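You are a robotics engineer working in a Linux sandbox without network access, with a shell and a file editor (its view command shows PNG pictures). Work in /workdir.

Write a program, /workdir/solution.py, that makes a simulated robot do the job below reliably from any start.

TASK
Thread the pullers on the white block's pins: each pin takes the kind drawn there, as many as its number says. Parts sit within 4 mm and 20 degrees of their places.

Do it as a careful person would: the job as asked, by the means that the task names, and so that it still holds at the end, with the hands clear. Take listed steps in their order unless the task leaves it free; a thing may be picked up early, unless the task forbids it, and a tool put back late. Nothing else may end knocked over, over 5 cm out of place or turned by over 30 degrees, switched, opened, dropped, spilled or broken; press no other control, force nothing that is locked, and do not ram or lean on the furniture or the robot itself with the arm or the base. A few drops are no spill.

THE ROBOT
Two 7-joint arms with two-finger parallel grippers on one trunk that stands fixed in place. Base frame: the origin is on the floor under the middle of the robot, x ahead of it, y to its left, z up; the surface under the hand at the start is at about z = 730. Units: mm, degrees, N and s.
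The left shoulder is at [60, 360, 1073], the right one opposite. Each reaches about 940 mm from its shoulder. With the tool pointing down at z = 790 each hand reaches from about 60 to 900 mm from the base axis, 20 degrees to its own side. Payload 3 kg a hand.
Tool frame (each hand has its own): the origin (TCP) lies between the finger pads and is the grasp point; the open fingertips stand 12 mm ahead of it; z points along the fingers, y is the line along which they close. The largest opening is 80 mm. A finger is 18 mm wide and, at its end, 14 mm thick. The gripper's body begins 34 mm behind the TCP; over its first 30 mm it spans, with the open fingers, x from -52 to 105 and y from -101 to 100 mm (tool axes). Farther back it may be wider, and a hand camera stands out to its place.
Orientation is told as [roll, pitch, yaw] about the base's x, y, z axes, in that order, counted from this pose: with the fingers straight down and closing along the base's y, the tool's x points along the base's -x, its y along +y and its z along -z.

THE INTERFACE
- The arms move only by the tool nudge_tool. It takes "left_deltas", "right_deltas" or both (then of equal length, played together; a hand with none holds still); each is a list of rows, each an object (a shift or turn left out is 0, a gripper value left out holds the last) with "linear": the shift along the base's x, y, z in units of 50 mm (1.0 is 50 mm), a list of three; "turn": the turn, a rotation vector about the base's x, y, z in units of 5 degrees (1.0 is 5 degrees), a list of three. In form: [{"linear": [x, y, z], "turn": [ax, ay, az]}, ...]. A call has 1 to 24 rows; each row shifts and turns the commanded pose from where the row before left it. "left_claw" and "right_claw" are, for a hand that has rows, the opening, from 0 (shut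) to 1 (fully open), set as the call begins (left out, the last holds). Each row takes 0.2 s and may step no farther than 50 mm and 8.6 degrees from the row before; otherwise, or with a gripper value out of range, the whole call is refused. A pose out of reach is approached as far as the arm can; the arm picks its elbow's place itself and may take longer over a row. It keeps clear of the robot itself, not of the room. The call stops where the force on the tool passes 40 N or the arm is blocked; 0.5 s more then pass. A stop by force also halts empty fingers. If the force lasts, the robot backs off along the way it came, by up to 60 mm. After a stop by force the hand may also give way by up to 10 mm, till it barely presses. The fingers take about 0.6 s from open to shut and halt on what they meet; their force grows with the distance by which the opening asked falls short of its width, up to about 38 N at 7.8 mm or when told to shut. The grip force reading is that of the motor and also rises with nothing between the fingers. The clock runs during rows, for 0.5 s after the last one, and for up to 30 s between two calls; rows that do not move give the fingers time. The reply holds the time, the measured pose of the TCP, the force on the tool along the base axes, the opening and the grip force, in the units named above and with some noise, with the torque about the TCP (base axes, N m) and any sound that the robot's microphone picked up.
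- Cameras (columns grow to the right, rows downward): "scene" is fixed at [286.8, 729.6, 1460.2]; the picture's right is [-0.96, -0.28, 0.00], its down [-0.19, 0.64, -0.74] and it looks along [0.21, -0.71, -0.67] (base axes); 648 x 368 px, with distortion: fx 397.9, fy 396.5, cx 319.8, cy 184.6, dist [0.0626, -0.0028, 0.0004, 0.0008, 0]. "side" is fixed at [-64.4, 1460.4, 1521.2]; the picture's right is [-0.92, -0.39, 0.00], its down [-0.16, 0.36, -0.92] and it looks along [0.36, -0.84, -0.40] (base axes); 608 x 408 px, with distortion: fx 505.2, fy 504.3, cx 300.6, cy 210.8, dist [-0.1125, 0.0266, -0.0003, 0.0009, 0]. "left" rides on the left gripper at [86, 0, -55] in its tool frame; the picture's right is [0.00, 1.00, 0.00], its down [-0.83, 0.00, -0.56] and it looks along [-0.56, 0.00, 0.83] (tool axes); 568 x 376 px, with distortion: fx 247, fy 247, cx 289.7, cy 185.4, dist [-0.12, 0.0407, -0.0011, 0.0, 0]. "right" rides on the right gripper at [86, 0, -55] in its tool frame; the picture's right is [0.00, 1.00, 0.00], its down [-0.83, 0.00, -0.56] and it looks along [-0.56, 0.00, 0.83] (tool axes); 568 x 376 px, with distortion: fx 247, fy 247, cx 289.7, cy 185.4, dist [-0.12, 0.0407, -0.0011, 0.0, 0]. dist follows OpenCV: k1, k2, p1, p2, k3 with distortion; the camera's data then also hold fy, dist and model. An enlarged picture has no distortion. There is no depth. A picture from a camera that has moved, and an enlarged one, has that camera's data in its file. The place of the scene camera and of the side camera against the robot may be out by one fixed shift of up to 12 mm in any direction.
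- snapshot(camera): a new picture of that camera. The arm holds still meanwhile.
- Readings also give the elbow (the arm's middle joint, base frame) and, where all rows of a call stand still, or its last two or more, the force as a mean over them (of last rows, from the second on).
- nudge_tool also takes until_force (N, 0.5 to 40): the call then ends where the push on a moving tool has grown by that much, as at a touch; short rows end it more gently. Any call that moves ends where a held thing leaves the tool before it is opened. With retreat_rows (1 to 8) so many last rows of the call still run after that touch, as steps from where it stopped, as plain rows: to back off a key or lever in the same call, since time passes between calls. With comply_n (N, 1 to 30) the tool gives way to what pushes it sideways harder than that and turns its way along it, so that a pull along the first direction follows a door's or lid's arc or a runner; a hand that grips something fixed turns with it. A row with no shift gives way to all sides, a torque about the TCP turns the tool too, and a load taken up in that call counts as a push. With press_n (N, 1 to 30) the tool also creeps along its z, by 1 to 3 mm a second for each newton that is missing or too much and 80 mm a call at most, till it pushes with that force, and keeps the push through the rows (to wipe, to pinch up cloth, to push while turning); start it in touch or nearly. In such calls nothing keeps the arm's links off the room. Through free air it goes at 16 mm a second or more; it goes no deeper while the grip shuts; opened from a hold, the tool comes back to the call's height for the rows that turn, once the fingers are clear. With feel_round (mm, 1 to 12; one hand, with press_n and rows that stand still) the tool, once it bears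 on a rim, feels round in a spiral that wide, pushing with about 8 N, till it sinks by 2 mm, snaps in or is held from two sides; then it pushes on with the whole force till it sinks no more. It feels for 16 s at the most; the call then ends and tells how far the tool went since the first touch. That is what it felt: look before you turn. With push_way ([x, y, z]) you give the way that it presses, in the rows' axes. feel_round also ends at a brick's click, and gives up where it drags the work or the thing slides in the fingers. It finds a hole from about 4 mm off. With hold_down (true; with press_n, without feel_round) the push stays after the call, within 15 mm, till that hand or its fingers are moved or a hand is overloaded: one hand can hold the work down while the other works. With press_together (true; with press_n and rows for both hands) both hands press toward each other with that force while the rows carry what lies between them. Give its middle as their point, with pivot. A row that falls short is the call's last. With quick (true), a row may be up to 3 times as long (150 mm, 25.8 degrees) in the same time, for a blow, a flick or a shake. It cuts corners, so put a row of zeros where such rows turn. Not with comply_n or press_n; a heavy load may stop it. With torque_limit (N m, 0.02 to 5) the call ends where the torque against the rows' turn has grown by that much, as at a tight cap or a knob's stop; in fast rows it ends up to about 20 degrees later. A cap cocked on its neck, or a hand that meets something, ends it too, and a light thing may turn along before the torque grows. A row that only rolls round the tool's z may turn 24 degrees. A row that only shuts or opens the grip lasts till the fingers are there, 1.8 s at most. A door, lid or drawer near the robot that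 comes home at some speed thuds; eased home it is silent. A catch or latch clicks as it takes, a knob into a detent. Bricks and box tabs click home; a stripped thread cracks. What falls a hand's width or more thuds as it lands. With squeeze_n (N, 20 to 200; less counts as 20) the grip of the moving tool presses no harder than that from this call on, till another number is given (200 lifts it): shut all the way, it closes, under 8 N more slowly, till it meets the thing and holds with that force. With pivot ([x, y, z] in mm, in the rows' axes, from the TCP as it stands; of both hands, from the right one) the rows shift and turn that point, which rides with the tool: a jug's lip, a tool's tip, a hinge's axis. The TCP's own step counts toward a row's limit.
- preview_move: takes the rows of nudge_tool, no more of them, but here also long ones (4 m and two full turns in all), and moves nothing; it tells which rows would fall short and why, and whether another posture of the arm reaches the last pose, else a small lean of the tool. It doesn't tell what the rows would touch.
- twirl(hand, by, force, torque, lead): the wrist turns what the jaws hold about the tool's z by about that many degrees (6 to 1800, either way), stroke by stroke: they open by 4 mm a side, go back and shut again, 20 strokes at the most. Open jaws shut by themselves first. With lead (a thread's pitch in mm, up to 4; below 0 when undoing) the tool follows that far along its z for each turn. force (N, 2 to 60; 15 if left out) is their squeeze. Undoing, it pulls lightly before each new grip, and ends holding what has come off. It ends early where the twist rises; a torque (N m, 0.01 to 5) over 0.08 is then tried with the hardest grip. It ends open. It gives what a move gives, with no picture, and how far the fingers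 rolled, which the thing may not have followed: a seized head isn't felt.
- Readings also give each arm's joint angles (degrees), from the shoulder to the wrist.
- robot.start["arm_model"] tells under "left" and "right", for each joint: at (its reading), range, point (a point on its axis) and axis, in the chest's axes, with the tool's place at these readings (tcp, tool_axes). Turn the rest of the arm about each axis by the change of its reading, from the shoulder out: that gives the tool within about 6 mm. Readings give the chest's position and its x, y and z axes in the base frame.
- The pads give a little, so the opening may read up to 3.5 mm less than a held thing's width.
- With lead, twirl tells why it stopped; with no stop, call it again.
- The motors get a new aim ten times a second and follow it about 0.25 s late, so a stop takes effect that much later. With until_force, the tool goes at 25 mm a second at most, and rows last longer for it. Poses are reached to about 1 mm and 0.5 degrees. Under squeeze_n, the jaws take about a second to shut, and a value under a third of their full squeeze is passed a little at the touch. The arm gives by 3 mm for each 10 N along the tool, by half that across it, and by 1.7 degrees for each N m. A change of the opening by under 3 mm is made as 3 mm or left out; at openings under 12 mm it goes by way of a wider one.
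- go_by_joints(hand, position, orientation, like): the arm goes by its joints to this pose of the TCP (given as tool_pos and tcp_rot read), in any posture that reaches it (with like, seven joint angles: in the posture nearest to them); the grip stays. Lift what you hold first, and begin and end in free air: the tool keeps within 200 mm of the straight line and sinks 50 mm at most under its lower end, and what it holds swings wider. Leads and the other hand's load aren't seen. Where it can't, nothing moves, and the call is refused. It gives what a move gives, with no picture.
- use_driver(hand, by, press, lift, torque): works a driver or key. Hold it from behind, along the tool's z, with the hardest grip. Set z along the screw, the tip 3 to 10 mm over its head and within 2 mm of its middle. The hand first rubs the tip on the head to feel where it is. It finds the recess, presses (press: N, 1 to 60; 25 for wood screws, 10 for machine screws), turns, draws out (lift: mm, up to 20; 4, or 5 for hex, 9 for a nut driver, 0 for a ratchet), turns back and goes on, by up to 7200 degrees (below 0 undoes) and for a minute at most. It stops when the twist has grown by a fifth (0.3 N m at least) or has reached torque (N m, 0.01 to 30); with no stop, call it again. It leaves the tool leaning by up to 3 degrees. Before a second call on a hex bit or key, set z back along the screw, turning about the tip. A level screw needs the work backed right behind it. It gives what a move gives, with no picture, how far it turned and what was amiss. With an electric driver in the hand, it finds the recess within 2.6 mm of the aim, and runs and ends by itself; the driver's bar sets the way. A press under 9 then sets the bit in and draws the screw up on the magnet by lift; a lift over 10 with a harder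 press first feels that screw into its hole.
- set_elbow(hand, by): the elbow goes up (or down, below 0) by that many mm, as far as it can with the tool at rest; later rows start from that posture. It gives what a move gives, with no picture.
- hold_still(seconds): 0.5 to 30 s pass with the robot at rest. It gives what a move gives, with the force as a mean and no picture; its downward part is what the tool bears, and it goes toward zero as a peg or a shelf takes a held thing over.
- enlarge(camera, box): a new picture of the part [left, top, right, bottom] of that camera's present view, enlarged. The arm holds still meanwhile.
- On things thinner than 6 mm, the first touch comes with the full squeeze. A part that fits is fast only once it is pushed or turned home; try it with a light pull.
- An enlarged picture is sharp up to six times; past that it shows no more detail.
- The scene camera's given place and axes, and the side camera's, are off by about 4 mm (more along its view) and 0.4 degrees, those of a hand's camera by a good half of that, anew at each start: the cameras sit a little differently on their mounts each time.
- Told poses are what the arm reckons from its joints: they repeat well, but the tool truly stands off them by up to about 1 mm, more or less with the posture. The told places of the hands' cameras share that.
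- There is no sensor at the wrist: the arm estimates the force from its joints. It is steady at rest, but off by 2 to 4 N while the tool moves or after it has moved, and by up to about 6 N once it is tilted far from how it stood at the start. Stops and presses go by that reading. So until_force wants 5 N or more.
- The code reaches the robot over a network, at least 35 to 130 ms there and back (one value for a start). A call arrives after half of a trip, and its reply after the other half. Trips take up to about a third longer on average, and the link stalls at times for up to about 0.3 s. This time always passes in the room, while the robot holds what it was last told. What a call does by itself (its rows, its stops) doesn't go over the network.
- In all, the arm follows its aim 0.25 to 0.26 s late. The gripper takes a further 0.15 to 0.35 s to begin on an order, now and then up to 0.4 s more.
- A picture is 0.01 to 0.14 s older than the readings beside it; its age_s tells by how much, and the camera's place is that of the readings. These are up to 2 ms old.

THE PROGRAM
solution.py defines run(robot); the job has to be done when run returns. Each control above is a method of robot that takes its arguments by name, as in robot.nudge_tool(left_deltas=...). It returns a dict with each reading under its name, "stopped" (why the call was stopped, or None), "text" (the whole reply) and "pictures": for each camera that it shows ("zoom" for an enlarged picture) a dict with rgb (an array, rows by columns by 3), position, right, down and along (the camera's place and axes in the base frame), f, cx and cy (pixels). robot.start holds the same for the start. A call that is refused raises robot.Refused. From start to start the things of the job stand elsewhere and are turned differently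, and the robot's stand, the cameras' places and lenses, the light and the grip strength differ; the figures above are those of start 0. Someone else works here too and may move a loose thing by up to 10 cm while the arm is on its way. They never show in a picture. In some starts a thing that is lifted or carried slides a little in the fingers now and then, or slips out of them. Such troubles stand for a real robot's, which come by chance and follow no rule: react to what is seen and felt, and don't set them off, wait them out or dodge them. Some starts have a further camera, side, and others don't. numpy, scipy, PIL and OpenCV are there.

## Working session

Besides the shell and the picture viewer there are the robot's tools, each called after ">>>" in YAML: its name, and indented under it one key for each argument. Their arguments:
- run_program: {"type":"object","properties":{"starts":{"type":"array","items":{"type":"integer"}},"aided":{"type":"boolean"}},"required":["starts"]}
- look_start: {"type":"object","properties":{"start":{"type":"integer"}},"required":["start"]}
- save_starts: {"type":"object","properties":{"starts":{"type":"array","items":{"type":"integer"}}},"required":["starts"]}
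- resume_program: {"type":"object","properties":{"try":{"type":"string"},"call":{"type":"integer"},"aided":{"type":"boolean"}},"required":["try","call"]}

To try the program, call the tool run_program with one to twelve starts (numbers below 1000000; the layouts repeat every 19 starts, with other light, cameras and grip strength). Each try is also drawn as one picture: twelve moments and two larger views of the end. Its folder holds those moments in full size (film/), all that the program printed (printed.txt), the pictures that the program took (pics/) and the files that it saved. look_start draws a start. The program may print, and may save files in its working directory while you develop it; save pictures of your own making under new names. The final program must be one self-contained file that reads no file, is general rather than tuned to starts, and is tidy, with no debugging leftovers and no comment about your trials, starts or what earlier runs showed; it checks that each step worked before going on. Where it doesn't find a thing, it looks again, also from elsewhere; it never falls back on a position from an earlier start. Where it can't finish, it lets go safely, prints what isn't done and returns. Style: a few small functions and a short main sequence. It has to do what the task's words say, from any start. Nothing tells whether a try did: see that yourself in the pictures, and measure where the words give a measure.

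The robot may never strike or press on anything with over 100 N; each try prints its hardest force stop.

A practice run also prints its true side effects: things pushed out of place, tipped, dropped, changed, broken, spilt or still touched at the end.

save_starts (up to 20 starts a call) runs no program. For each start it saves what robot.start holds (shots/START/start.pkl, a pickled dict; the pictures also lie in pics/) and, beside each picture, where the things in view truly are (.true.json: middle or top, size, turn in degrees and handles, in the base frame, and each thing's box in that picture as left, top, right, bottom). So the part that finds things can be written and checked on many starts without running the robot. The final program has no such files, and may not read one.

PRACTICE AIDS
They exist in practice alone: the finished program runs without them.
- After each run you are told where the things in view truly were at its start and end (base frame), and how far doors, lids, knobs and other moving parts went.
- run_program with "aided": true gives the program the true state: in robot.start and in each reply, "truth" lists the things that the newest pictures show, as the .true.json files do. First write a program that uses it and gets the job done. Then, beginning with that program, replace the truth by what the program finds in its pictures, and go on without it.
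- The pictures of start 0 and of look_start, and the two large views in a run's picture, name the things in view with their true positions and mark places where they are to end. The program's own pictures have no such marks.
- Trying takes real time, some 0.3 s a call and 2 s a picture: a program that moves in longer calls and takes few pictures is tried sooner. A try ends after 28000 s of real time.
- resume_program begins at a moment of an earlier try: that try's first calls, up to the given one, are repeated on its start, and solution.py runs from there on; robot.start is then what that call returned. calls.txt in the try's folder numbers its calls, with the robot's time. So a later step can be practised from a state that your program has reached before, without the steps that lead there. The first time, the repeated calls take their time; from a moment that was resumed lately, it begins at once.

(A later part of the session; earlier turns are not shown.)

```bash
cd /workdir; sed -n 1,480p src/main.py
```

```text
"""Thread the bag pullers on the pins of the white block.

Things are found by matching their known edges to the hand cameras' pictures. A height map
of the table tells how the hand can take each puller. Poses are (x, y, z, yaw, pitch, roll)
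in mm and degrees. A puller's origin is under its eye, with x toward its tail; a hand's is
its TCP, with z up the fingers and x away from its camera.
"""
from dataclasses import dataclass

import cv2
import numpy as np
from scipy import ndimage
from scipy.optimize import least_squares
from scipy.spatial.transform import Rotation

TABLE_TOP, BOARD_TOP, TRAY_FLOOR, TRAY_RIM, BLOCK_TOP, PIN_TOP = 730.0, 739.0, 743.0, 761.0, 784.0, 810.0
BLOCK_HALF, BOARD_HALF, TRAY_HALF = (94, 144.5), (167.2, 424.5), (162.5, 117.5)
TRAY_WALL, TRAY_PLACES = 4, (-300, 300)
CARD_HALF, CARD_HEIGHT, CARD_SLOPE = 215, 270, 1.73
PIN_PITCH, FREE_SIDEWAYS, FREE_IN_FRONT = (58, 92), 520, 20
THICKNESS, FINGERTIP, EYE_TO_GRIP, WRIST = 5.0, 12.0, -3.0, 207.0
FLANKS = {
    "ribbed": [(5.4, 4.4), (9, 7.5), (33, 7.5), (35, 5.5)],
    "teardrop": [(5.3, 4.5), (18, 10), (24, 11), (28.8, 9), (32, 5), (33, 0)],
    "long": [(5.4, 4.4), (16, 6.7), (27, 6.8), (38, 4.9), (46, 2.4), (48, 1)],
}
SLOT = [(19, -1.8), (35, -1.8), (36.3, 0), (35, 1.8), (19, 1.8), (17.7, 0), (19, -1.8)]
GLYPHS = {
    1: "02880 07980 00880 00880 00880 00880 00880",
    2: "28982 79397 66197 00683 05930 49622 79997",
    3: "38983 79397 00496 00794 55098 78397 38982",
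    4: "00792 04992 18692 58092 99999 22393 00192",
    5: "79996 79220 79882 56398 33098 79397 38982",
}
RNG = np.random.default_rng(0)


class Blocked(Exception):
    """A move that should have been free was stopped."""


# Geometry

def grid(*axes):
    return np.stack(np.meshgrid(*axes, indexing="ij"), -1).reshape(-1, len(axes)).astype(float)


def span(half, step):
    return np.arange(-(half // step), half // step + 1) * step


def wrapped(angle):
    return (angle + 180) % 360 - 180


def turns(poses):
    return Rotation.from_euler("ZYX", np.asarray(poses)[..., 3:], degrees=True).as_matrix()


def placed(points, pose):
    return np.asarray(points) @ turns(pose).T + pose[:3]


def compose(first, second):
    turn = Rotation.from_matrix(turns(first) @ turns(second))
    return np.r_[placed(second[:3], first), turn.as_euler("ZYX", degrees=True)]


def inverse(pose):
    turn = turns(pose).T
    return np.r_[-turn @ pose[:3], Rotation.from_matrix(turn).as_euler("ZYX", degrees=True)]


def shifted(pose, x=0, y=0, z=0):
    return pose + [x, y, z, 0, 0, 0]


def at_height(pose, z):
    return shifted(pose, z=z - pose[2])


def path_through(poses):
    return np.concatenate([np.linspace(one, other, 40) for one, other in zip(poses, poses[1:])])


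def hovering(poses):
    """The poses from which these are approached."""
    over = shifted(poses, z=40)
    over[..., 2] = over[..., 2].clip(min=BLOCK_TOP + FINGERTIP + 8)
    return over


def lean(poses):
    return np.hypot(poses[..., 4], poses[..., 5])


def arc(radius, start=0, end=360):
    angles = np.radians(np.linspace(start, end, 25))
    return radius * np.c_[np.cos(angles), np.sin(angles)]


def rectangle(half, y=0, inset=0):
    return np.array([(1, 1), (1, -1), (-1, -1), (-1, 1), (1, 1)]) * (np.array(half) - inset) + (0, y)


def level(line, z):
    return np.c_[line, np.full(len(line), z)]


def wire(line, step, foot=False):
    """Rows of point, tangent and a flag for foot edges, which show only on the camera's side."""
    line = np.asarray(line, float)
    run_length = np.r_[0, np.cumsum(np.linalg.norm(np.diff(line, axis=0), axis=1))]
    count = round(run_length[-1] / step)
    marks = (np.arange(count) + 0.5) * run_length[-1] / count
    behind, points, ahead = (np.transpose([np.interp(marks + d, run_length, c) for c in line.T]) for d in (-.1, 0, .1))
    tangents = (ahead - behind) / np.linalg.norm(ahead - behind, axis=1, keepdims=True)
    return np.c_[points, tangents, np.full(count, foot)].astype(np.float32)


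def widened(edges, by):
    moved = edges.copy()
    moved[:, :2] += by * np.c_[-edges[:, 4], edges[:, 3]]
    return moved


def puller_wire(kind):
    outline, top = OUTLINES[kind], THICKNESS - 0.45
    parts = [widened(wire(level(outline, top), 1.5), -0.15), wire(level(arc(3.65), top), 0.8),
             wire(level(outline, 0.6), 3, True), wire(level(arc(3.5), 0.6), 2, True)]
    return np.concatenate(parts + [wire(level(SLOT, top), 2.5)] * (kind == "long"))


def pinches(kind):
    """Ways to pinch a puller: the pads' middle (x, y), their heading, the width, the contact's offset."""
    points, rows = wire(level(OUTLINES[kind], 0), 0.5)[:, :3], []
    for heading in range(0, 180, 6):
        frame = turns([0, 0, 0, heading, 0, 0])
        along, across, _ = (points @ frame).T
        for middle in np.arange(np.ceil(along.min()), along.max()):
            pad, beyond = abs(along - middle) < 7, abs(along - middle) < 10
            high, low = across[pad].max(), across[pad].min()
            one, other = along[pad & (across > high - 0.15)], along[pad & (across < low + 0.15)]
            skew = max(one.min() - other.max(), other.min() - one.max()) / (high - low)
            if np.ptp(across[beyond]) < high - low + 0.3 and skew < 0.15:
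                place = frame @ (middle, (high + low) / 2, 0)
                rows.append((*place[:2], heading, high - low, (one.mean() + other.mean()) / 2 - middle))
    return np.array(rows)


def hand_underside():
    """Points under and beside the shut hand, and for each the way it moves along y as the fingers open."""
    fingers = [(-9, 9, -3, 14.5, -FINGERTIP)] + [(-12, 12, 12, 13 + h * 2 / 3, h) for h in (5, 10, 15, 20)]
    body = [(-25, 25, 0, 102, 33), (25, 52, 0, 17, 40), (-110, -25, 0, 17, 44), (-60, 60, 55, 60, 105),
            (-60, -55, 0, 60, 105), (55, 60, 0, 60, 105)]
    for h in range(5, 40, 5):
        body += [(52, 52, 0, 17, 40 + h), (-110, -110, 0, 17, 44 + h)]
    for h in (43, 53, 63):
        body += [(-25, 25, 102, 102, h), (-28, -28, 0, 102, h), (28, 28, 0, 102, h)]
    rows = []
    for patches, opens in ((fingers, 1), (body, 0)):
        for x0, x1, y0, y1, z in patches:
            sides = (np.unique(np.linspace(a, b, int((b - a) / 6) + 2)) for a, b in ((x0, x1), (y0, y1)))
            rows.append(grid(*sides, [z], [opens]))
    return np.concatenate(rows + [row * (1, -1, 1, -1) for row in rows])


OUTLINES = {kind: np.r_[arc(7, -40, -320), flank, np.multiply(flank[::-1], (1, -1))] for kind, flank in FLANKS.items()}
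PULLERS = {kind: puller_wire(kind) for kind in FLANKS}
DRAWINGS = {kind: np.concatenate([widened(wire(level(line, 0), 1.5), by) for by in (-0.45, 0.45)])
            for kind, line in OUTLINES.items()}
PINCHES = {kind: pinches(kind) for kind in FLANKS}
UNDERSIDE = hand_underside()
BLOCK = wire(level(rectangle(BLOCK_HALF), BLOCK_TOP), 8)
BOARD = np.concatenate(
    [wire(level(rectangle(BOARD_HALF), BOARD_TOP), 20)]
    + [wire(level(rectangle(TRAY_HALF, y, inset), TRAY_RIM), 25) for y in TRAY_PLACES for inset in (0, TRAY_WALL)])
CARD = wire([(150 / CARD_SLOPE, CARD_HALF, TABLE_TOP + 150), (0, CARD_HALF, TABLE_TOP),
             (0, -CARD_HALF, TABLE_TOP), (150 / CARD_SLOPE, -CARD_HALF, TABLE_TOP + 150)], 8)


# Vision

def camera_frame(picture, error):
    axes = np.array([picture["right"], picture["down"], picture["along"]])
    return picture["position"] + error[:3] @ axes, Rotation.from_rotvec(error[3:], degrees=True).as_matrix() @ axes


def pixels(picture, error, points):
    place, axes = camera_frame(picture, error)
    seen = (points - place) @ axes.T
    x, y = np.clip(seen[..., :2] / np.maximum(seen[..., 2:], 1), -3, 3).T
    k1, k2, p1, p2, k3 = picture.get("dist", np.zeros(5))
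    r = x * x + y * y
    bend = 1 + r * (k1 + r * (k2 + r * k3)) + 2 * p1 * y + 2 * p2 * x
    return np.stack([picture["f"] * (x * bend + p2 * r) + picture["cx"],
                     picture.get("fy", picture["f"]) * (y * bend + p1 * r) + picture["cy"]]).T


def disc(radius):
    return cv2.getStructuringElement(cv2.MORPH_ELLIPSE, (int(2 * radius) | 1,) * 2)


def depth_in(mask):
    return cv2.distanceTransform(np.uint8(mask), cv2.DIST_L2, 5)


class View:
    """A picture redrawn on the level plane through `centre`, with the direction of its edges."""

    def __init__(self, picture, error, centre, half, scale=None):
        self.args = (picture, np.array(error), np.array(centre), half, scale)  #D
        half = np.broadcast_to(half, 2)
        self.picture, self.place = picture, camera_frame(picture, error)[0]
        self.scale = float(scale or 1.1 * picture["f"] / np.linalg.norm(centre - self.place))
        self.corner = centre - np.r_[half, 0]
        cells = np.dstack(np.meshgrid(*(np.arange(int(2 * h * self.scale)) for h in half)))
        source = pixels(picture, error, self.world(cells)).astype(np.float32)
        self.rgb = cv2.remap(picture["rgb"], source, None, cv2.INTER_CUBIC, borderMode=cv2.BORDER_REPLICATE)
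        self.valid = ((source > 1) & (source < np.array(picture["rgb"].shape[1::-1]) - 2)).all(2)
        smooth = cv2.GaussianBlur(np.log(self.rgb.astype(np.float32) + 20), (0, 0), 0.7)
        gx, gy = (cv2.Scharr(smooth, -1, *way) / 32 * self.valid[..., None] for way in ((1, 0), (0, 1)))
        xx, yy, xy = (gx * gx).mean(2), (gy * gy).mean(2), (gx * gy).mean(2)
        self.strength = np.sqrt(xx + yy)
        self.grain = float(np.median(self.strength[self.valid])) if self.valid.any() else 0.0
        norm = cv2.dilate(xx + yy, np.ones((3, 3))) + (3 * self.grain) ** 2 + 0.012 ** 2
        self.fields = {0: np.dstack([xx - yy, 2 * xy]) / norm[..., None]}

    def world(self, cells, z=None):
        """Where cells of the view lie, on its own plane or at height z."""
        points = self.corner + np.insert(np.asarray(cells) / self.scale, 2, 0, axis=-1)
        if z is None:
            return points
        return self.place + (points - self.place) * (z - self.place[2]) / (self.corner[2] - self.place[2])

    def cells(self, points):
        ray = points - self.place
        on_plane = self.place[:2] + ray[..., :2] * (self.corner[2] - self.place[2]) / ray[..., 2:]
        return (on_plane - self.corner[:2]) * self.scale

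    def field(self, blur):
        if blur not in self.fields:
            field = cv2.GaussianBlur(self.fields[0], (0, 0), blur) * float(np.hypot(1, blur))
            self.fields[blur] = field / np.maximum(1, np.linalg.norm(field, axis=2, keepdims=True))
        return self.fields[blur]

    def match(self, edges, poses, slack):
        """How well (up to 1) the edges lie on the picture's at each pose, give or take `slack` mm."""
        poses = np.reshape(poses, (-1, 6))
        turn = turns(poses).astype(np.float32)
        rays = turn @ edges[:, :3].T + (poses[:, :3] - self.place).astype(np.float32)[..., None]
        tangents = turn @ edges[:, 3:6].T
        x, y = rays[:, 0] / rays[:, 2], rays[:, 1] / rays[:, 2]
        dx, dy = tangents[:, 0] - x * tangents[:, 2], tangents[:, 1] - y * tangents[:, 2]
        x0, y0, depth = ((self.place - self.corner) * self.scale).tolist()
        blur = 0 if slack * self.scale < 0.7 else 2 ** round(np.log2(slack * self.scale))
        field = cv2.remap(self.field(blur), x0 - depth * x, y0 - depth * y, cv2.INTER_LINEAR)
        agree = (field[..., 0] * (dy * dy - dx * dx) - field[..., 1] * 2 * dx * dy) / (dx * dx + dy * dy + 1e-9)
        outward = turn[..., :2] @ np.c_[-edges[:, 4], edges[:, 3]].T
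        shown = (edges[:, 6] == 0) | ((outward * rays).sum(1) < 0)
        return (agree * shown).sum(1) / shown.sum(1)


def match(views, edges, poses, slack=0.3):
    return np.mean([view.match(edges, poses, slack) for view in views], 0)


def refine(views, edges, pose, spread, rounds=14, count=160):
    """The best pose near `pose`, and its score, by a random search that narrows from `spread`."""
    pose, free = np.array(pose, float), np.array(spread) > 0
    covariance = np.diag(np.square(spread, dtype=float)[free])
    size = abs(edges[:, :2]).max() / 100
    levers = np.array([1, 1, 0.3, size, size / 4, size / 10])[free]
    weights = np.log((count // 6 + 0.5) / np.arange(1, count // 6 + 1))
    weights /= weights.sum()
    for _ in range(rounds):
        steps = RNG.standard_normal((count, free.sum())) @ np.linalg.cholesky(covariance).T
        poses = np.tile(pose, (count, 1))
        poses[:, free] += steps
        slack = 0.3 * np.sqrt(np.diag(covariance) @ levers ** 2)
        best = steps[np.argsort(np.maximum(0, lean(poses) - 50) - match(views, edges, poses, slack))[:len(weights)]]
        pose[free] += weights @ best
        covariance = 0.25 * covariance + 0.75 * (best.T * weights) @ best
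    return pose, match(views, edges, pose)[0]


def search(views, edges, about, reach, step):
    """The best level pose within `reach` (x, y, yaw) of `about`, and its score."""
    offsets = grid(*map(span, reach, step))
    poses = np.tile(np.array(about, float), (len(offsets), 1))
    poses[:, [0, 1, 3]] += offsets
    scores = np.concatenate([match(views, edges, part, step[0] / 2) for part in np.array_split(poses, len(poses) // 4000 + 1)])
    fits = []
    for _ in range(6):
        best = scores.argmax()
        fits.append(refine(views, edges, poses[best], np.array([*step[:2], 0, step[2], 0, 0]) / 2, 9, 90))
        scores[(abs(offsets - offsets[best]) <= 1.5 * np.array(step)).all(1)] = -1
    return max(fits, key=lambda fit: fit[1])


def blue_marks(view):
    """The digits printed in blue on a lighter ground, each as the points of its ink."""
    image = cv2.GaussianBlur(view.rgb, (0, 0), 0.5).astype(np.float32) + 5
    window = np.ones((int(16 * view.scale) | 1,) * 2)
    ink = image / cv2.morphologyEx(image, cv2.MORPH_CLOSE, window)
    blueness = np.log(ink[..., 2] / ink[..., :2].mean(2))
    blueness *= ink[..., 0] < 0.6
    labels, _ = ndimage.label(blueness > np.maximum(0.05, 0.3 * cv2.dilate(blueness, window)))
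    inside, marks = ndimage.binary_erosion(view.valid, iterations=2), []
    for label, box in enumerate(ndimage.find_objects(labels), 1):
        mask = labels[box] == label
        if (60 < mask.sum() / view.scale ** 2 < 400 and 18 < max(mask.shape) / view.scale < 33
                and blueness[box][mask].mean() > 0.16 and inside[box].all()):
            marks.append(view.world(np.argwhere(mask)[:, ::-1] + (box[1].start, box[0].start)))
    return marks


def read_digit(ink, pose):
    along, up, _ = (ink @ turns(pose)).T
    along, up = (values - (values.min() + values.max()) / 2 for values in (along, up))
    cells = np.histogram2d(-up, along, (7, 5), [(-12.6, 12.6), (-7, 7)])[0].ravel()
    return max(GLYPHS, key=lambda digit: np.corrcoef(cells, [int(c) for c in GLYPHS[digit] if c != " "])[0, 1])


def eye_cells(view):
    """Cells of the view where a puller's eye may be."""
    offsets = grid(*[span(int(9 * view.scale), 1)] * 2) / view.scale
    radii, side = np.hypot(*offsets.T) + 1e-6, round(np.sqrt(len(offsets)))
    rings = [np.exp(-2 * (radii - radius) ** 2) for radius in (3.6, 6.9)]
    ring = sum(r / r.sum() for r in rings) / 2 / radii ** 2
    y, x = offsets.T
    field = view.field(2 ** round(np.log2(max(1, view.scale / 2))))
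    score = sum(cv2.filter2D(field[..., i], -1, (ring * k).reshape(side, side)) for i, k in enumerate((x * x - y * y, 2 * x * y)))
    return np.argwhere((score == ndimage.maximum_filter(score, int(6 * view.scale))) & (score > 0.22))[:, ::-1]


def quality(view, kind, pose):
    """The poorest match among a puller's eye and its two flanks."""
    top = PULLERS[kind][PULLERS[kind][:, 6] == 0]
    eye = np.hypot(top[:, 0], top[:, 1]) < 7.2
    return min(view.match(top[part], pose, 0.4)[0] for part in (eye, ~eye & (top[:, 1] > 0), ~eye & (top[:, 1] < 0)))


def identify(view, eyes):
    """The puller that fits best with its eye's top at one of these places; steep ones are tried last."""
    fits = []
    for rolls in ((0, -18, 18), (-45, -33), (33, 45)):
        poses = np.array([(*eye, *turn) for eye in eyes for turn in grid(range(0, 360, 6), (0, -20, 20), rolls)])
        poses[:, :3] -= (THICKNESS - 1) * turns(poses)[:, :, 2] + (0, 0, 1)
        for kind, edges in PULLERS.items():
            start = poses[view.match(edges, poses, 0.8).argmax()]
            pose, score = refine([view], edges, start, (0.7, 0.7, 0, 3, 8, 9), 9, 90)
            fits.append((score, Puller(kind, pose, quality(view, kind, pose))))
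        best = max(fits, key=lambda fit: fit[0])[1]
        if best.quality > 0.55:
            break
    return best


# The table and what is on it

@dataclass(eq=False)
class Puller:
    kind: str
    pose: np.ndarray
    quality: float = 0.0
    tries: int = 0
    misses: int = 0

    def outline(self, z=THICKNESS):
        return placed(level(OUTLINES[self.kind], z), self.pose)

    def middle(self):
        return placed(((FLANKS[self.kind][-1][0] - 7) / 2, 0, THICKNESS / 2), self.pose)


@dataclass(eq=False)
class Pin:
    kind: str
    wanted: int
    pose: np.ndarray
    digit: np.ndarray
    count: int = 0
    in_doubt: bool = False

    def seat(self, below):
        return shifted(self.pose, z=below * THICKNESS)


class Table:
    """What has been found so far, and maps of it with one cell to the mm."""
    CORNER, SHAPE = np.array([100, -900]), (1800, 1200)

    def __init__(self):
        self.block = self.board = self.card = None
        self.pins, self.pullers = [], []
        self.clutter = np.zeros(self.SHAPE, np.uint8)
        self.heights = np.full(self.SHAPE, TABLE_TOP, np.float32)

    @property
    def middle(self):
        return 0.0 if self.block is None else self.block[1]

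    def lookup(self, chart, points):
        x, y = np.moveaxis(np.rint(points[..., :2] - self.CORNER).astype(int), -1, 0)
        return chart[y.clip(0, self.SHAPE[0] - 1), x.clip(0, self.SHAPE[1] - 1)]

    def paint(self, chart, points, value):
        corners = np.rint((points[:, :2] - self.CORNER) * 16).astype(np.int32)
        cv2.fillPoly(chart, [corners], float(value), shift=4)

    def redraw(self):
        """Draw the heights of all that stays in its place."""
        slabs = []
        if self.board is not None:
            slabs.append((self.board, rectangle(BOARD_HALF), BOARD_TOP))
            for y in TRAY_PLACES:
                slabs += [(self.board, rectangle(TRAY_HALF, y, 0.5), TRAY_RIM),
                          (self.board, rectangle(TRAY_HALF, y, TRAY_WALL + 0.5), TRAY_FLOOR)]
        slabs.append((self.block, rectangle(BLOCK_HALF), BLOCK_TOP))
        for pin in self.pins:
            slabs += [(pin.pose, OUTLINES[pin.kind], pin.seat(pin.count)[2]), (pin.pose, arc(3), PIN_TOP)]
        for depth in range(0, 200, 2):
            slabs.append((self.card, rectangle((150 - depth / 2, CARD_HALF + 8)) + (144 + depth / 2, 0),
                          TABLE_TOP + min(CARD_HEIGHT, 4 + depth * CARD_SLOPE)))
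        self.heights[:] = TABLE_TOP
        for pose, line, z in slabs:
            self.paint(self.heights, placed(level(line, 0), pose), z)

    def follow(self, block):
        """Move the board and all that is on it along with the block."""
        motion = compose(block, inverse(self.block))
        self.block, self.board = block, compose(motion, self.board)
        for pin in self.pins:
            pin.pose, pin.digit = compose(motion, pin.pose), placed(pin.digit, motion)
        for puller in self.pullers:
            if puller.pose[2] > TABLE_TOP + THICKNESS:
                puller.pose = compose(motion, puller.pose)
        shift = placed(np.r_[self.CORNER, 0], motion)[:2] - self.CORNER
        self.clutter = cv2.warpAffine(self.clutter, np.c_[turns(motion)[:2, :2], shift], self.SHAPE[::-1])
        self.redraw()

    def obstacles(self, but=None):
        """The heights with the loose things on top."""
        chart = self.heights + np.float32(10) * self.clutter
        for puller in self.pullers:
            if puller is not but:
                layer = np.zeros_like(chart)
                self.paint(layer, puller.outline(), puller.outline()[:, 2].max())
                np.maximum(chart, layer, out=chart)
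        return chart

    def lowest(self, chart, poses, openings):
        """The TCP's height at which the hand comes down on the chart, for each pose."""
        points = np.tile(UNDERSIDE[:, :3], (len(poses), 1, 1))
        points[..., 1] += np.multiply.outer(openings, UNDERSIDE[:, 3]) / 2
        points = points @ turns(poses).transpose(0, 2, 1)
        return (self.lookup(chart, points + poses[:, None, :3]) - points[..., 2]).max(1)

    def in_sight(self, cameras, target):
        line = target + np.linspace(0.03, 1, 100)[:, None] * (cameras[..., None, :] - target)
        return (self.lookup(self.heights, line) < line[..., 2] + 3).all(-1)

    def open_pins(self, kind):
        return [pin for pin in self.pins if pin.kind == kind and pin.count < pin.wanted and not pin.in_doubt]

    def on_block(self, point, margin=0):
        return (abs(placed(point[:3], inverse(self.block))[:2]) < np.add(BLOCK_HALF, margin)).all()

    def doubt(self, point):
        """Distrust the count of the pin nearest to a mishap over the block."""
        if self.on_block(point):
            min(self.pins, key=lambda pin: np.linalg.norm((placed((12, 0, 0), pin.pose) - point[:3])[:2])).in_doubt = True

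    def note_pullers(self, view):
        """Enter the loose pullers that a view shows, and return them."""
        seen = []
        for cell in eye_cells(view):
            floor = next(z for z in (BLOCK_TOP, TRAY_FLOOR, BOARD_TOP, TABLE_TOP)
                         if z <= self.lookup(self.heights, view.world(cell, z + THICKNESS)))
```

```bash
cd /workdir; sed -n 480,930p src/main.py
```

```text
                         if z <= self.lookup(self.heights, view.world(cell, z + THICKNESS)))
            floors = floor + THICKNESS * np.arange(4 if floor == BLOCK_TOP else 1)
            puller = identify(view, [view.world(cell, z + THICKNESS) for z in floors])
            if not any(np.linalg.norm((view.world(cell, pin.seat(n)[2]) - pin.pose[:3])[:2]) < 5
                       and abs(wrapped(puller.pose[3] - pin.pose[3])) < 13
                       for pin in self.pins if pin.count <= pin.wanted for n in range(pin.count + 1)):
                seen.append(puller)
        noted = []
        for new in sorted(seen, key=lambda puller: -puller.quality):
            near = [old for old in self.pullers if np.linalg.norm((old.middle() - new.middle())[:2]) < 11]
            if new.quality < 0.33 or any(old in noted for old in near):
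                continue
            if not near:
                self.pullers.append(new)
            elif new.quality > near[0].quality - 0.2:
                near[0].kind, near[0].pose, near[0].quality = new.kind, new.pose, new.quality
            noted.append((near or [new])[0])
        return noted

    def find_again(self, puller, view):
        """Enter what a view shows; tell whether this puller is among it, in its place or another."""
        before = list(self.pullers)
        noted = self.note_pullers(view)
        twins = [new for new in noted if new.kind == puller.kind and new not in before]
        if twins and puller not in noted:
            puller.pose, puller.quality = twins[0].pose, twins[0].quality
            self.pullers.remove(twins[0])
        self.note_clutter(view)
        return puller in noted or bool(twins)

    def note_clutter(self, view):
        """Map whatever else lies about: patches of sharp edges that no known thing explains."""
        known = np.zeros(view.valid.shape, np.uint8)
        solids = [np.r_[puller.outline(0), puller.outline()] for puller in self.pullers]
        solids.append(placed(np.r_[level(rectangle(BLOCK_HALF), BOARD_TOP), level(rectangle(BLOCK_HALF), PIN_TOP)], self.block))
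        for y in TRAY_PLACES:
            rims = [level(rectangle(TRAY_HALF, y, inset), z) for inset in (0, TRAY_WALL) for z in (BOARD_TOP, TRAY_RIM)]
            solids += [placed(np.concatenate([rim[i:i + 2] for rim in rims]), self.board) for i in range(4)]
        for solid in solids:
            cv2.fillConvexPoly(known, cv2.convexHull(np.rint(view.cells(solid)).astype(np.int32)), 1)
        known = cv2.dilate(known, disc(3 * view.scale))
        sharp = np.uint8(view.strength > max(0.1 / view.scale, 4 * view.grain)) & ~known
        mask = np.uint8(ndimage.binary_fill_holes(cv2.morphologyEx(sharp, cv2.MORPH_CLOSE, disc(1.5 * view.scale)))) & ~known
        mask = cv2.dilate(cv2.erode(mask, disc(4.5 * view.scale)), disc(3.5 * view.scale))
        cells = np.argwhere(ndimage.binary_erosion(view.valid, iterations=int(12 * view.scale)))
        x, y = np.rint(view.world(cells[:, ::-1])[:, :2] - self.CORNER).astype(int).T
        self.clutter[y.clip(0, self.SHAPE[0] - 1), x.clip(0, self.SHAPE[1] - 1)] = mask[tuple(cells.T)]


# The arms

class Hand:
    """One arm with its gripper and its camera."""

    def __init__(self, robot, name, table):
        self.robot, self.name, self.table, self.reply = robot, name, table, robot.start
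        self.side = 1 if name == "left" else -1
        model = robot.start["arm_model"][name]
        self.shoulder = robot.start["chest position"] + np.dot(model["point"][0], robot.start["chest axes"])
        self.posture = list(self.read("joint angles"))
        self.lens = robot.start["pictures"][name]
        self.error = np.zeros(6)
        place, axes = camera_frame(self.lens, self.error)
        self.camera, self.camera_axes = placed(place, inverse(self.pose)), axes @ turns(self.pose)
        self.other, self.parked = None, False

    def read(self, key):
        return self.reply[f"{self.name}_{key}"]

    @property
    def pose(self):
        return self.unwound(np.r_[self.read("tool_pos"), self.read("tcp_rot")[::-1]])

    def twist(self, poses):
        """The last joint's angle from the middle of its range."""
        way = poses[..., :2] - self.shoulder[:2]
        return wrapped(self.side * (poses[..., 3] - np.degrees(np.arctan2(way[..., 1], way[..., 0]))) + 45)

    def unwound(self, pose):
        way = pose[:2] - self.shoulder[:2]
        yaw = np.degrees(np.arctan2(way[1], way[0])) + self.side * (self.twist(pose) - 45)
        return np.r_[pose[:3], yaw, pose[4:]]

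    def strain(self, poses):
        """By how far poses pass the arm's easy reach or the free room round the block; below 0 if they don't."""
        up = turns(poses)[..., 2]
        wrist = poses[..., :3] + WRIST * up
        rise = ((wrist - self.shoulder) * up).sum(-1)
        stretch = np.hypot(rise, np.linalg.norm(wrist - self.shoulder - rise[..., None] * up, axis=-1) - 88)
        aside = np.maximum(abs(poses[..., 1] - self.table.middle), abs(wrist[..., 1] - self.table.middle))
        return np.max([255 - stretch, stretch - 702, abs(self.twist(poses)) - 150, aside - FREE_SIDEWAYS], 0)

    def reaches(self, poses):
        return self.strain(poses) < 0

    def raise_elbow(self):
        """Bring the elbow back over the arm once it has swung out to a side."""
        wrist, elbow = placed((0, 0, WRIST), self.pose) - self.shoulder, self.read("elbow") - self.shoulder
        if abs(np.cross(wrist, elbow)[2]) > 30 * np.hypot(*wrist[:2]):
            before = self.read("elbow")  #D
            self.reply = self.robot.set_elbow(hand=self.name, by=100)
            dbg("    elbow", self.name, np.array(before), np.array(self.read("elbow")), self.pose)  #D

    def nudge(self, rows, opening=None, in_air=False, **options):
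        """Play rows, in free air a few at a time with an eye on the elbow; tell whether they all ran."""
        if opening is not None:
            options[f"{self.name}_claw"] = min(1.0, float(opening) / 80)
        for part in np.array_split(rows, (len(rows) - 1) // (12 if in_air else 24) + 1):
            self.reply = self.robot.nudge_tool(**{f"{self.name}_deltas": list(part)}, **options)
            if self.reply["stopped"]:
                return False
            if in_air:
                self.raise_elbow()
        return True

    def move(self, *goals, step=45, **options):
        """Go straight from goal to goal; tell whether nothing stopped the hand."""
        rows, here = [], self.pose
        for goal in map(self.unwound, goals):
            count = int(max(np.linalg.norm((goal - here)[:3]) / step, np.linalg.norm((goal - here)[3:]) / 7.5)) + 1
            path = Rotation.from_matrix(turns(np.linspace(here, goal, count + 1)))
            rows += [{"linear": ((goal - here)[:3] / count / 50).tolist(), "turn": (turn / 5).tolist()}
                     for turn in (path[1:] * path[:-1].inv()).as_rotvec(degrees=True)] + [{}]
            here = goal
        return self.nudge(rows[:-1], **options)

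    def is_at(self, goal, within):
        gap = wrapped(self.pose - goal)
        return np.linalg.norm(gap[:2]) < within and abs(gap[2:]).max() < within + 1

    def settle(self, goal):
        for _ in range(3):
            if not self.is_at(goal, 0.5):
                self.move(goal)
        if not self.is_at(goal, 2):
            raise Blocked(f"the {self.name} hand does not get to its place")

    def touch(self, z):
        """Go down gently to height z; tell whether something was met before."""
        goal = at_height(self.pose, z)
        if self.pose[2] > z + 14 and not self.move(shifted(goal, z=10), step=5, until_force=8):
            return True
        return not self.move(goal, step=1.2, until_force=6)

    def grip(self, opening):
        """Set the fingers; a stop by force halts them, and they are then told again."""
        if not self.nudge([{}] * 6, opening):
            self.nudge([{}] * 6, opening)

    def holds(self):
        return self.read("finger_gap") > 3 and self.read("finger_force") > 8

    def route(self, goal, opening):
        """Poses that lead to a goal over the top of everything, with the tool upright for any long turn."""
        start, chart = self.pose, cv2.dilate(self.table.heights, np.ones((41, 41)))
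        upright = np.linspace(start, goal, 9)[[1, 7]] * (1, 1, 1, 1, 0, 0)
        inward = (self.shoulder - upright.mean(0)[:3])[:2]
        detours = [list(shifted(upright, *pull * inward / np.linalg.norm(inward))) for pull in (0, 40, -60, 90, 160)]
        detours.insert(len(detours) * int(abs(goal[3] - start[3]) > 40 and lean(start) + lean(goal) > 5), [])
        routes = []
        for detour in detours:
            way = path_through([start, *detour, goal])
            clear = 22 + max(self.table.lowest(chart, way, np.full(len(way), wide)).max()
                             for wide in (self.read("finger_gap"), opening or 0))
            route = [at_height(pose, max(pose[2], clear)) for pose in (start, *detour, goal)]
            routes.append(route + [goal] * int(goal[2] < clear))
        return min(routes, key=lambda route: max(5, self.strain(path_through(route)).max().round()))

    def travel(self, goal, opening=None):
        """Go to a pose through free air."""
        first, *route = self.route(self.unwound(goal), opening)
        if self.strain(np.array(route)).max() > 14:
            raise Blocked(f"a place is out of the {self.name} hand's reach")
        self.parked = False
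        if not self.is_at(first, 0.5) and not self.move(first):
            raise Blocked(self.reply["stopped"])
        if not self.move(*route, opening=opening, in_air=True) or not self.is_at(goal, 6):
            raise Blocked(self.reply["stopped"] or f"the {self.name} hand does not get to its place")

    def park(self):
        """Go to rest at the robot's side, and untwist the upper arm there."""
        if not self.parked:
            aside = 0 if self.table.block is None else np.clip(self.side * self.table.middle + 90, 0, 170)
            rest = np.r_[self.shoulder + (400, aside * self.side, -20), 0, 0, 0]
            self.travel(rest)
            if abs(self.read("joint angles")[2]) > 30:
                self.reply = self.robot.go_by_joints(hand=self.name, position=rest[:3].tolist(),
                                                     orientation=[0, 0, 0], like=self.posture)
            self.parked = True

    def take_over(self):
        self.other.park()
        if abs(self.read("joint angles")[2]) > 50:
            self.park()

    def snapshot(self):
        return self.robot.snapshot(camera=self.name)["pictures"][self.name]

    def view(self, centre, half, past_fingers=False):
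        """An enlarged view of the square round a point, from where the hand is."""
        pose = self.pose
        right, down, along = self.camera_axes @ turns(pose).T
        lens = dict(self.lens, position=placed(self.camera, pose), right=right, down=down, along=along)
        frame = np.array(lens["rgb"].shape[1::-1], float)
        limit = frame if past_fingers else frame * (1, 0.66)
        corners = pixels(lens, self.error, centre + level(arc(1) * half, 0)).clip(0, limit)
        size = frame * np.clip((np.ptp(corners, axis=0) / frame).max(), 1 / 6, limit[1] / frame[1])
        corner = np.clip((corners.min(0) + corners.max(0) - size) / 2, 0, limit - size)
        box = np.r_[corner, corner + size].round().astype(int).tolist()
        return View(self.robot.enlarge(camera=self.name, box=box)["pictures"]["zoom"], self.error, centre, half)

    def aim(self, target, half, distance, yaws=range(0, 360, 20), least_slant=0.0):
        """Bring the camera as nearly over a point as the arm allows; tell whether it could."""
        slants = np.r_[[(0, 0)], np.concatenate([arc(slant)[:-1:2] for slant in (0.2, 0.4, 0.7, 1.1)])]
        options = grid(range(len(slants)), yaws, (-10, 0, 10, 20, 30))
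        ways = level(slants[options[:, 0].astype(int)], 1)
        cameras = target + distance * ways / np.linalg.norm(ways, axis=1, keepdims=True)
        poses = np.c_[cameras, options[:, 1:], np.zeros(len(options))]
        turn = turns(poses)
        poses[:, :3] -= turn @ self.camera
        ahead, aside, up = np.einsum("nij,ni->jn", turn, target - cameras)
        angle, slant = np.degrees(np.arctan2(ahead, -up)), np.hypot(*ways[:, :2].T)
        cut_off = np.maximum(0, abs(angle - 23) + np.degrees(np.arctan(half / distance)) - 26)
        cost = (100 * slant + 3 * cut_off + 30 * abs(aside) / distance
                + 0.1 * abs(self.twist(poses) - self.twist(self.pose)))
        usable = np.flatnonzero(self.reaches(poses) & (slant >= least_slant) & (abs(angle - 23) < 22))
        usable = usable[np.argsort(cost[usable])[:200]]
        if len(usable):
            chart = cv2.dilate(self.table.heights, np.ones((21, 21)))
            usable = usable[self.table.lowest(chart, poses[usable], np.full(len(usable), 80)) + 15 < poses[usable, 2]]
        if not len(usable):
            return False
        best = usable[np.argmin(cost[usable] + 100 * ~self.table.in_sight(cameras[usable], target))]
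        try:
            self.travel(poses[best], None if self.holds() else 80)
        except Blocked as trouble:
            print(f"A look was given up: {trouble}")
            dbg("   BLOCKED AIM", trouble, self.pose, poses[best])  #D
            return False
        return True


# Finding the job

def nearer(hands, point):
    return min(hands, key=lambda hand: np.linalg.norm(hand.shoulder - point))


def find_block(table, hands):
    """Find the block and the card behind it from high up; tell whether they were seen."""
    taken = []
    for x, y in ((520, 130), (520, -130), (620, 250), (620, -250), (440, 60), (440, -60)):
        hand = nearer(hands, (x, y, TABLE_TOP))
        hand.take_over()
        hand.travel(np.array([x, y, 1080, 0, 8, 0.0]), 80)
        taken.append((hand.snapshot(), hand))
        views = [View(picture, by.error, np.array([650, 0, BLOCK_TOP]), (400, 560), 0.9) for picture, by in taken]
        marks = [mark.mean(0) for view in views for mark in blue_marks(view)]
        if len(taken) % 2 == 0 and len(marks) > 5:
            about = (*np.median(marks, 0)[:2], 0, 0, 0, 0)
            table.block, score = max((search([view], BLOCK, about, (100, 130, 45), (5, 5, 2.5)) for view in views[-2:]),
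                                     key=lambda fit: fit[1])
            table.card, card_score = search(views, CARD, compose(table.block, np.array([225, 0, 0, 0, 0, 0])),
                                            (55, 250, 24), (5, 12, 2))
            keep("block", views, None, table.block, score=score, card=table.card, card_score=card_score)  #D
            if score > 0.3:
                table.redraw()
                return True
    return False


def calibrate(hand, table):
    """Work out how the camera truly sits from the block's grid of digits; tell whether all views agree."""
    hand.take_over()
    centre, sightings = placed((0, 0, BLOCK_TOP), table.block), []
    for yaw, distance, slant in ((70, 170, 0.3), (0, 300, 0), (-60, 170, 0.3), (-110, 280, 0), (-170, 170, 0.3)):
        if hand.aim(centre + (-20, 50 * hand.side, 0) + np.r_[RNG.uniform(-10, 10, 2), 0], 40, distance, hand.side * yaw + span(20, 10), slant):
            view = View(hand.snapshot(), hand.error, centre, 190, 2)
            sightings.append((view.picture, np.reshape([mark.mean(0) for mark in blue_marks(view)], (-1, 3))))
    sightings = [(picture, spots) for picture, spots in sightings if len(spots) > 2]
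    if len(sightings) < 3:
        return False
    steps = [placed(spots, inverse(table.block))[:, :2] / PIN_PITCH for _, spots in sightings]
    phase = np.angle(np.exp(2j * np.pi * np.concatenate(steps)).sum(0)) / (2 * np.pi)

    def misfit(guess):
        gaps = [guess[:6] / (12, 12, 12, 1.2, 1.2, 1.2)]
        for (picture, spots), step, arm_error in zip(sightings, steps, guess[9:].reshape(-1, 6)):
            nodes = level((np.rint(step - phase) + phase) * PIN_PITCH, BLOCK_TOP)
            nodes = placed(nodes, np.r_[guess[6:8], 0, guess[8], 0, 0])
            gap = pixels(picture, guess[:6] + arm_error, nodes) - pixels(picture, hand.error, spots)
            gap *= np.linalg.norm(nodes - picture["position"], axis=1, keepdims=True) / picture["f"]
            gaps += [gap.ravel(), arm_error / (2, 2, 2, 0.3, 0.3, 0.3)]
        return np.concatenate(gaps)

    guess = np.r_[hand.error, table.block[[0, 1, 3]], np.zeros(6 * len(sightings))]
    for loss in ("soft_l1", "cauchy"):
        guess = least_squares(misfit, guess, loss=loss, f_scale=0.4).x
    agree = np.percentile(abs(misfit(guess)), 85) < 0.8 and abs(guess[9:]).max() < 4
    dbg("calibrated", hand.name, len(sightings), guess[:3], guess[3:6] * 10, np.percentile(abs(misfit(guess)), 85), abs(guess[9:]).max(), guess[6:9])  #D
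    hand.error = guess[:6] if agree else hand.error
    return agree


def read_pins(hand, table):
    """Read each pin's kind, place and number off the block; tell whether all were plain to see."""
    centre = placed((0, 0, BLOCK_TOP), table.block)
    hand.take_over()
    for distance, yaws in ((300, (0, 180)), (340, range(0, 360, 20)), (260, range(0, 360, 20))):
        if not hand.aim(centre, 110, distance, yaws):
            continue
        view = hand.view(centre, np.array([125, 185]))
        table.block = search([view], BLOCK, table.block, (30, 40, 4), (2, 2, 1))[0]
        pins = []
        for ink in blue_marks(view):
            digit = ink.mean(0)
            poses = np.array([compose(np.r_[digit, yaw, 0, 0], np.array([away, 0, 0, 0, 0, 0]))
                              for yaw in range(0, 360, 5) for away in range(17, 27, 2)])
            fits = [(kind, *refine([view], edges, poses[view.match(edges, poses, 1).argmax()], (1.5, 1.5, 0, 3, 0, 0)))
                    for kind, edges in DRAWINGS.items()]
            kind, pose, score = max(fits, key=lambda fit: fit[2])
            if score > 0.3:
                pins.append(Pin(kind, read_digit(ink, pose), pose, digit))
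                dbg("pin", kind, pins[-1].wanted, pose[:4], pose[:2] - table.block[:2], *[fit[2] for fit in fits])  #D
        keep("pins", [view], None, table.block)  #D
        table.pins = max(table.pins, pins, key=len)
        places = np.array([placed(pin.pose[:3], inverse(table.block))[:2] for pin in table.pins]).reshape(-1, 2)
        lines = [1 + (np.diff(np.sort(values)) > 20).sum() for values in places.T]
        if len(places) > 4 and len(places) == np.prod(lines) and abs(places.mean(0)).max() < 25:
            table.redraw()
            return True
    return False


def follow_block(hand):
    """Look whether the block still stands where it stood, and if not, follow it."""
    table = hand.table
    centre = placed((0, 0, BLOCK_TOP), table.block)
    hand.take_over()
    if hand.aim(centre, 110, 340, (0, 180)):
        view = View(hand.snapshot(), hand.error, centre, (230, 290), 0.9)
        block = search([view], BLOCK, table.block, (110, 110, 25), (5, 5, 2.5))[0]
        view = hand.view(placed((0, 0, BLOCK_TOP), block), np.array([125, 185]))
        block = refine([view], BLOCK, block, (2, 2, 0, 1, 0, 0))[0]
        digits = np.array([pin.digit for pin in table.pins])
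        moved = placed(digits, compose(block, inverse(table.block)))
        agreeing = sum(np.linalg.norm(moved - ink.mean(0), axis=1).min() < 4 for ink in blue_marks(view))
        keep("follow", [view], None, block, agreeing=agreeing, by=(block - table.block)[[0, 1, 3]])  #D
        if agreeing > len(digits) / 2 and abs(moved - digits).max() > 3:
            dbg("   MOVED")  #D
            table.follow(block)


def survey(table, hands, offset=(0, 0)):
    """Look the table over from above, patch by patch."""
    views, coarse, half = [], [], np.array([130, 195])
    rows = np.arange(table.block[0] - 170 + offset[0], 940, 170)
    for column, y in enumerate(table.block[1] + offset[1] + np.array([-400, -135, 135, 400])):
        hand = nearer(hands, (0, y - table.block[1] - offset[1], 0))
        hand.take_over()
        for x in rows[::1 - 2 * (column % 2)]:
            target = np.array([x, y, TRAY_FLOOR + 2])
            if table.lookup(table.heights, target - (70, 0, 0)) < PIN_TOP + 1 and hand.aim(target, 120, 365, (0, 180)):
                views.append(hand.view(target, half))
                coarse.append(View(views[-1].picture, hand.error, target, half, 0.7))
    if table.board is None:
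        table.board, score = search(coarse, BOARD, table.block, (60, 60, 3), (4, 4, 1))
        table.board = refine(views, BOARD, table.board, (1, 1, 0, 0.1, 0, 0))[0]
        card, card_score = search(coarse, CARD, table.card, (15, 24, 4), (3, 6, 1))  #D
        dbg("board", table.board, table.board - table.block, score, "card", card - table.card, card_score)  #D
        table.redraw()
    for view in views:
        table.note_pullers(view)
    for view in views:
        table.note_clutter(view)
    keep("survey", views, found=len(table.pullers))  #D
    for puller in table.pullers:  #D
        dbg("   found", puller.kind, puller.middle(), puller.pose[3:], puller.quality)  #D


# Planning

@dataclass
class Grasp:
    hand: Hand
    pose: np.ndarray
    width: float
    opening: float
    pin: Pin
    cost: float


def pin_for(hand, kind, yaw_in_hand):
    """The open pin farthest on this hand's side that it reaches with a puller so turned in it."""
    pins = sorted(hand.table.open_pins(kind), key=lambda pin: -hand.side * pin.pose[1])
    for pin in pins:
        pose = compose(pin.pose, np.array([EYE_TO_GRIP, 0, FINGERTIP, -yaw_in_hand, 0, 0]))
        if hand.reaches(np.array([pose, shifted(pose, z=60)])).all():
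            return pin
    return None


def plan_grasp(hand, puller, chart):
    """The best way for a hand to take a puller; one with a pin holds it so that it can be threaded."""
    table, ways = hand.table, PINCHES[puller.kind]
    pins = [pin_for(hand, puller.kind, yaw) for yaw in (0, 180)]
    way, flip, pitch, tight = grid(range(len(ways)), (0, 1), span(24, 8), (0, 1)).astype(int).T
    x, y, heading, width, offset = ways[way].T
    across = np.c_[-np.sin(np.radians(heading)), np.cos(np.radians(heading)), 0 * x] @ turns(puller.pose).T
    middle = placed(level(np.c_[x, y], THICKNESS / 2), puller.pose)
    yaw = np.degrees(np.arctan2(-across[:, 0], across[:, 1])) + 180 * flip
    poses = np.c_[middle, yaw, pitch, 0 * x]
    corner = np.sign(pitch) * np.maximum(0, abs(pitch) - 8) * 0.35
    poses[:, :3] -= np.einsum("nij,nj->ni", turns(poses), np.c_[corner, 0 * x, 0 * x + THICKNESS / 2 - FINGERTIP])
    poses[:, 2] -= abs(across[:, 2]) * width / 2
    direct = ((heading == 0) & (abs(x - EYE_TO_GRIP) < 0.5) & (pitch == 0) & (lean(puller.pose) == 0)
              & np.array([pin is not None for pin in pins])[flip])
    cost = (30 * ~direct + 6 * tight + 0.4 * abs(pitch) + abs(offset) * (1 + abs(pitch) / 8) + 4 * (heading % 90 > 0) + 0.12 * width
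            + 0.2 * np.linalg.norm(middle - puller.middle(), axis=1) + 30 * abs(across[:, 2]) + 2 * flip * direct
            + 0.01 * abs(hand.twist(poses) - hand.twist(hand.pose)) + RNG.uniform(0, 12 * puller.misses, len(x)))
    strain = np.maximum(hand.strain(poses), hand.strain(hovering(poses)))
    cost += strain.clip(min=0)
    usable = np.flatnonzero((strain < 9) & (abs(across[:, 2]) < 0.4) & (abs(offset) < 6.2 - abs(pitch) / 8))
    usable = usable[np.argsort(cost[usable])]
    charts = [cv2.dilate(chart, disc(margin)) for margin in (4, 2)]
    openings = width + np.where(tight, 5, 8)
    spare = 2 + (9 - abs(corner)) * abs(np.sin(np.radians(pitch)))
    for part in np.array_split(usable, len(usable) // 150 + 1):
        floors = [table.lowest(wide, poses[part], openings[part]) for wide in charts] if len(part) else [[], []]
        for i, z in zip(part, np.where(tight[part], floors[1], floors[0])):
            if z < poses[i, 2] + spare[i]:
                pose = at_height(poses[i], max(z, poses[i, 2] - 2 * (lean(puller.pose) > 0)))
                return Grasp(hand, pose, width[i], openings[i], pins[flip[i]] if direct[i] else None, cost[i])
    return None


def passable(hand, poses, wide):
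    """Those poses in which the shut hand is within reach and clear of the chart."""
    poses = poses[hand.strain(poses) < 9]
    return poses[hand.table.lowest(wide, poses, np.zeros(len(poses))) < poses[:, 2] - 1.5]


def presses(hand, puller, wide):
    """Poses with the shut fingertips on a puller's back, best first."""
    along = range(0, FLANKS[puller.kind][-1][0] - 2, 4)
    x, y, yaw, pitch, roll = grid(along, span(6, 3), range(0, 360, 10), span(24, 4), span(16, 8)).T
    poses = np.c_[placed(level(np.c_[x, y], THICKNESS), puller.pose), yaw, pitch, roll]
    corners = level(np.c_[-8 * np.sign(pitch), 12 * np.sign(roll)], FINGERTIP)
    poses[:, :3] += np.einsum("nij,nj->ni", turns(poses), corners)
    strain = np.maximum(hand.strain(poses), hand.strain(hovering(poses)))
    cost = (np.hypot((x - 16) / 2, 2 * y) + abs(pitch) + 2 * abs(roll) + strain.clip(min=0)
```

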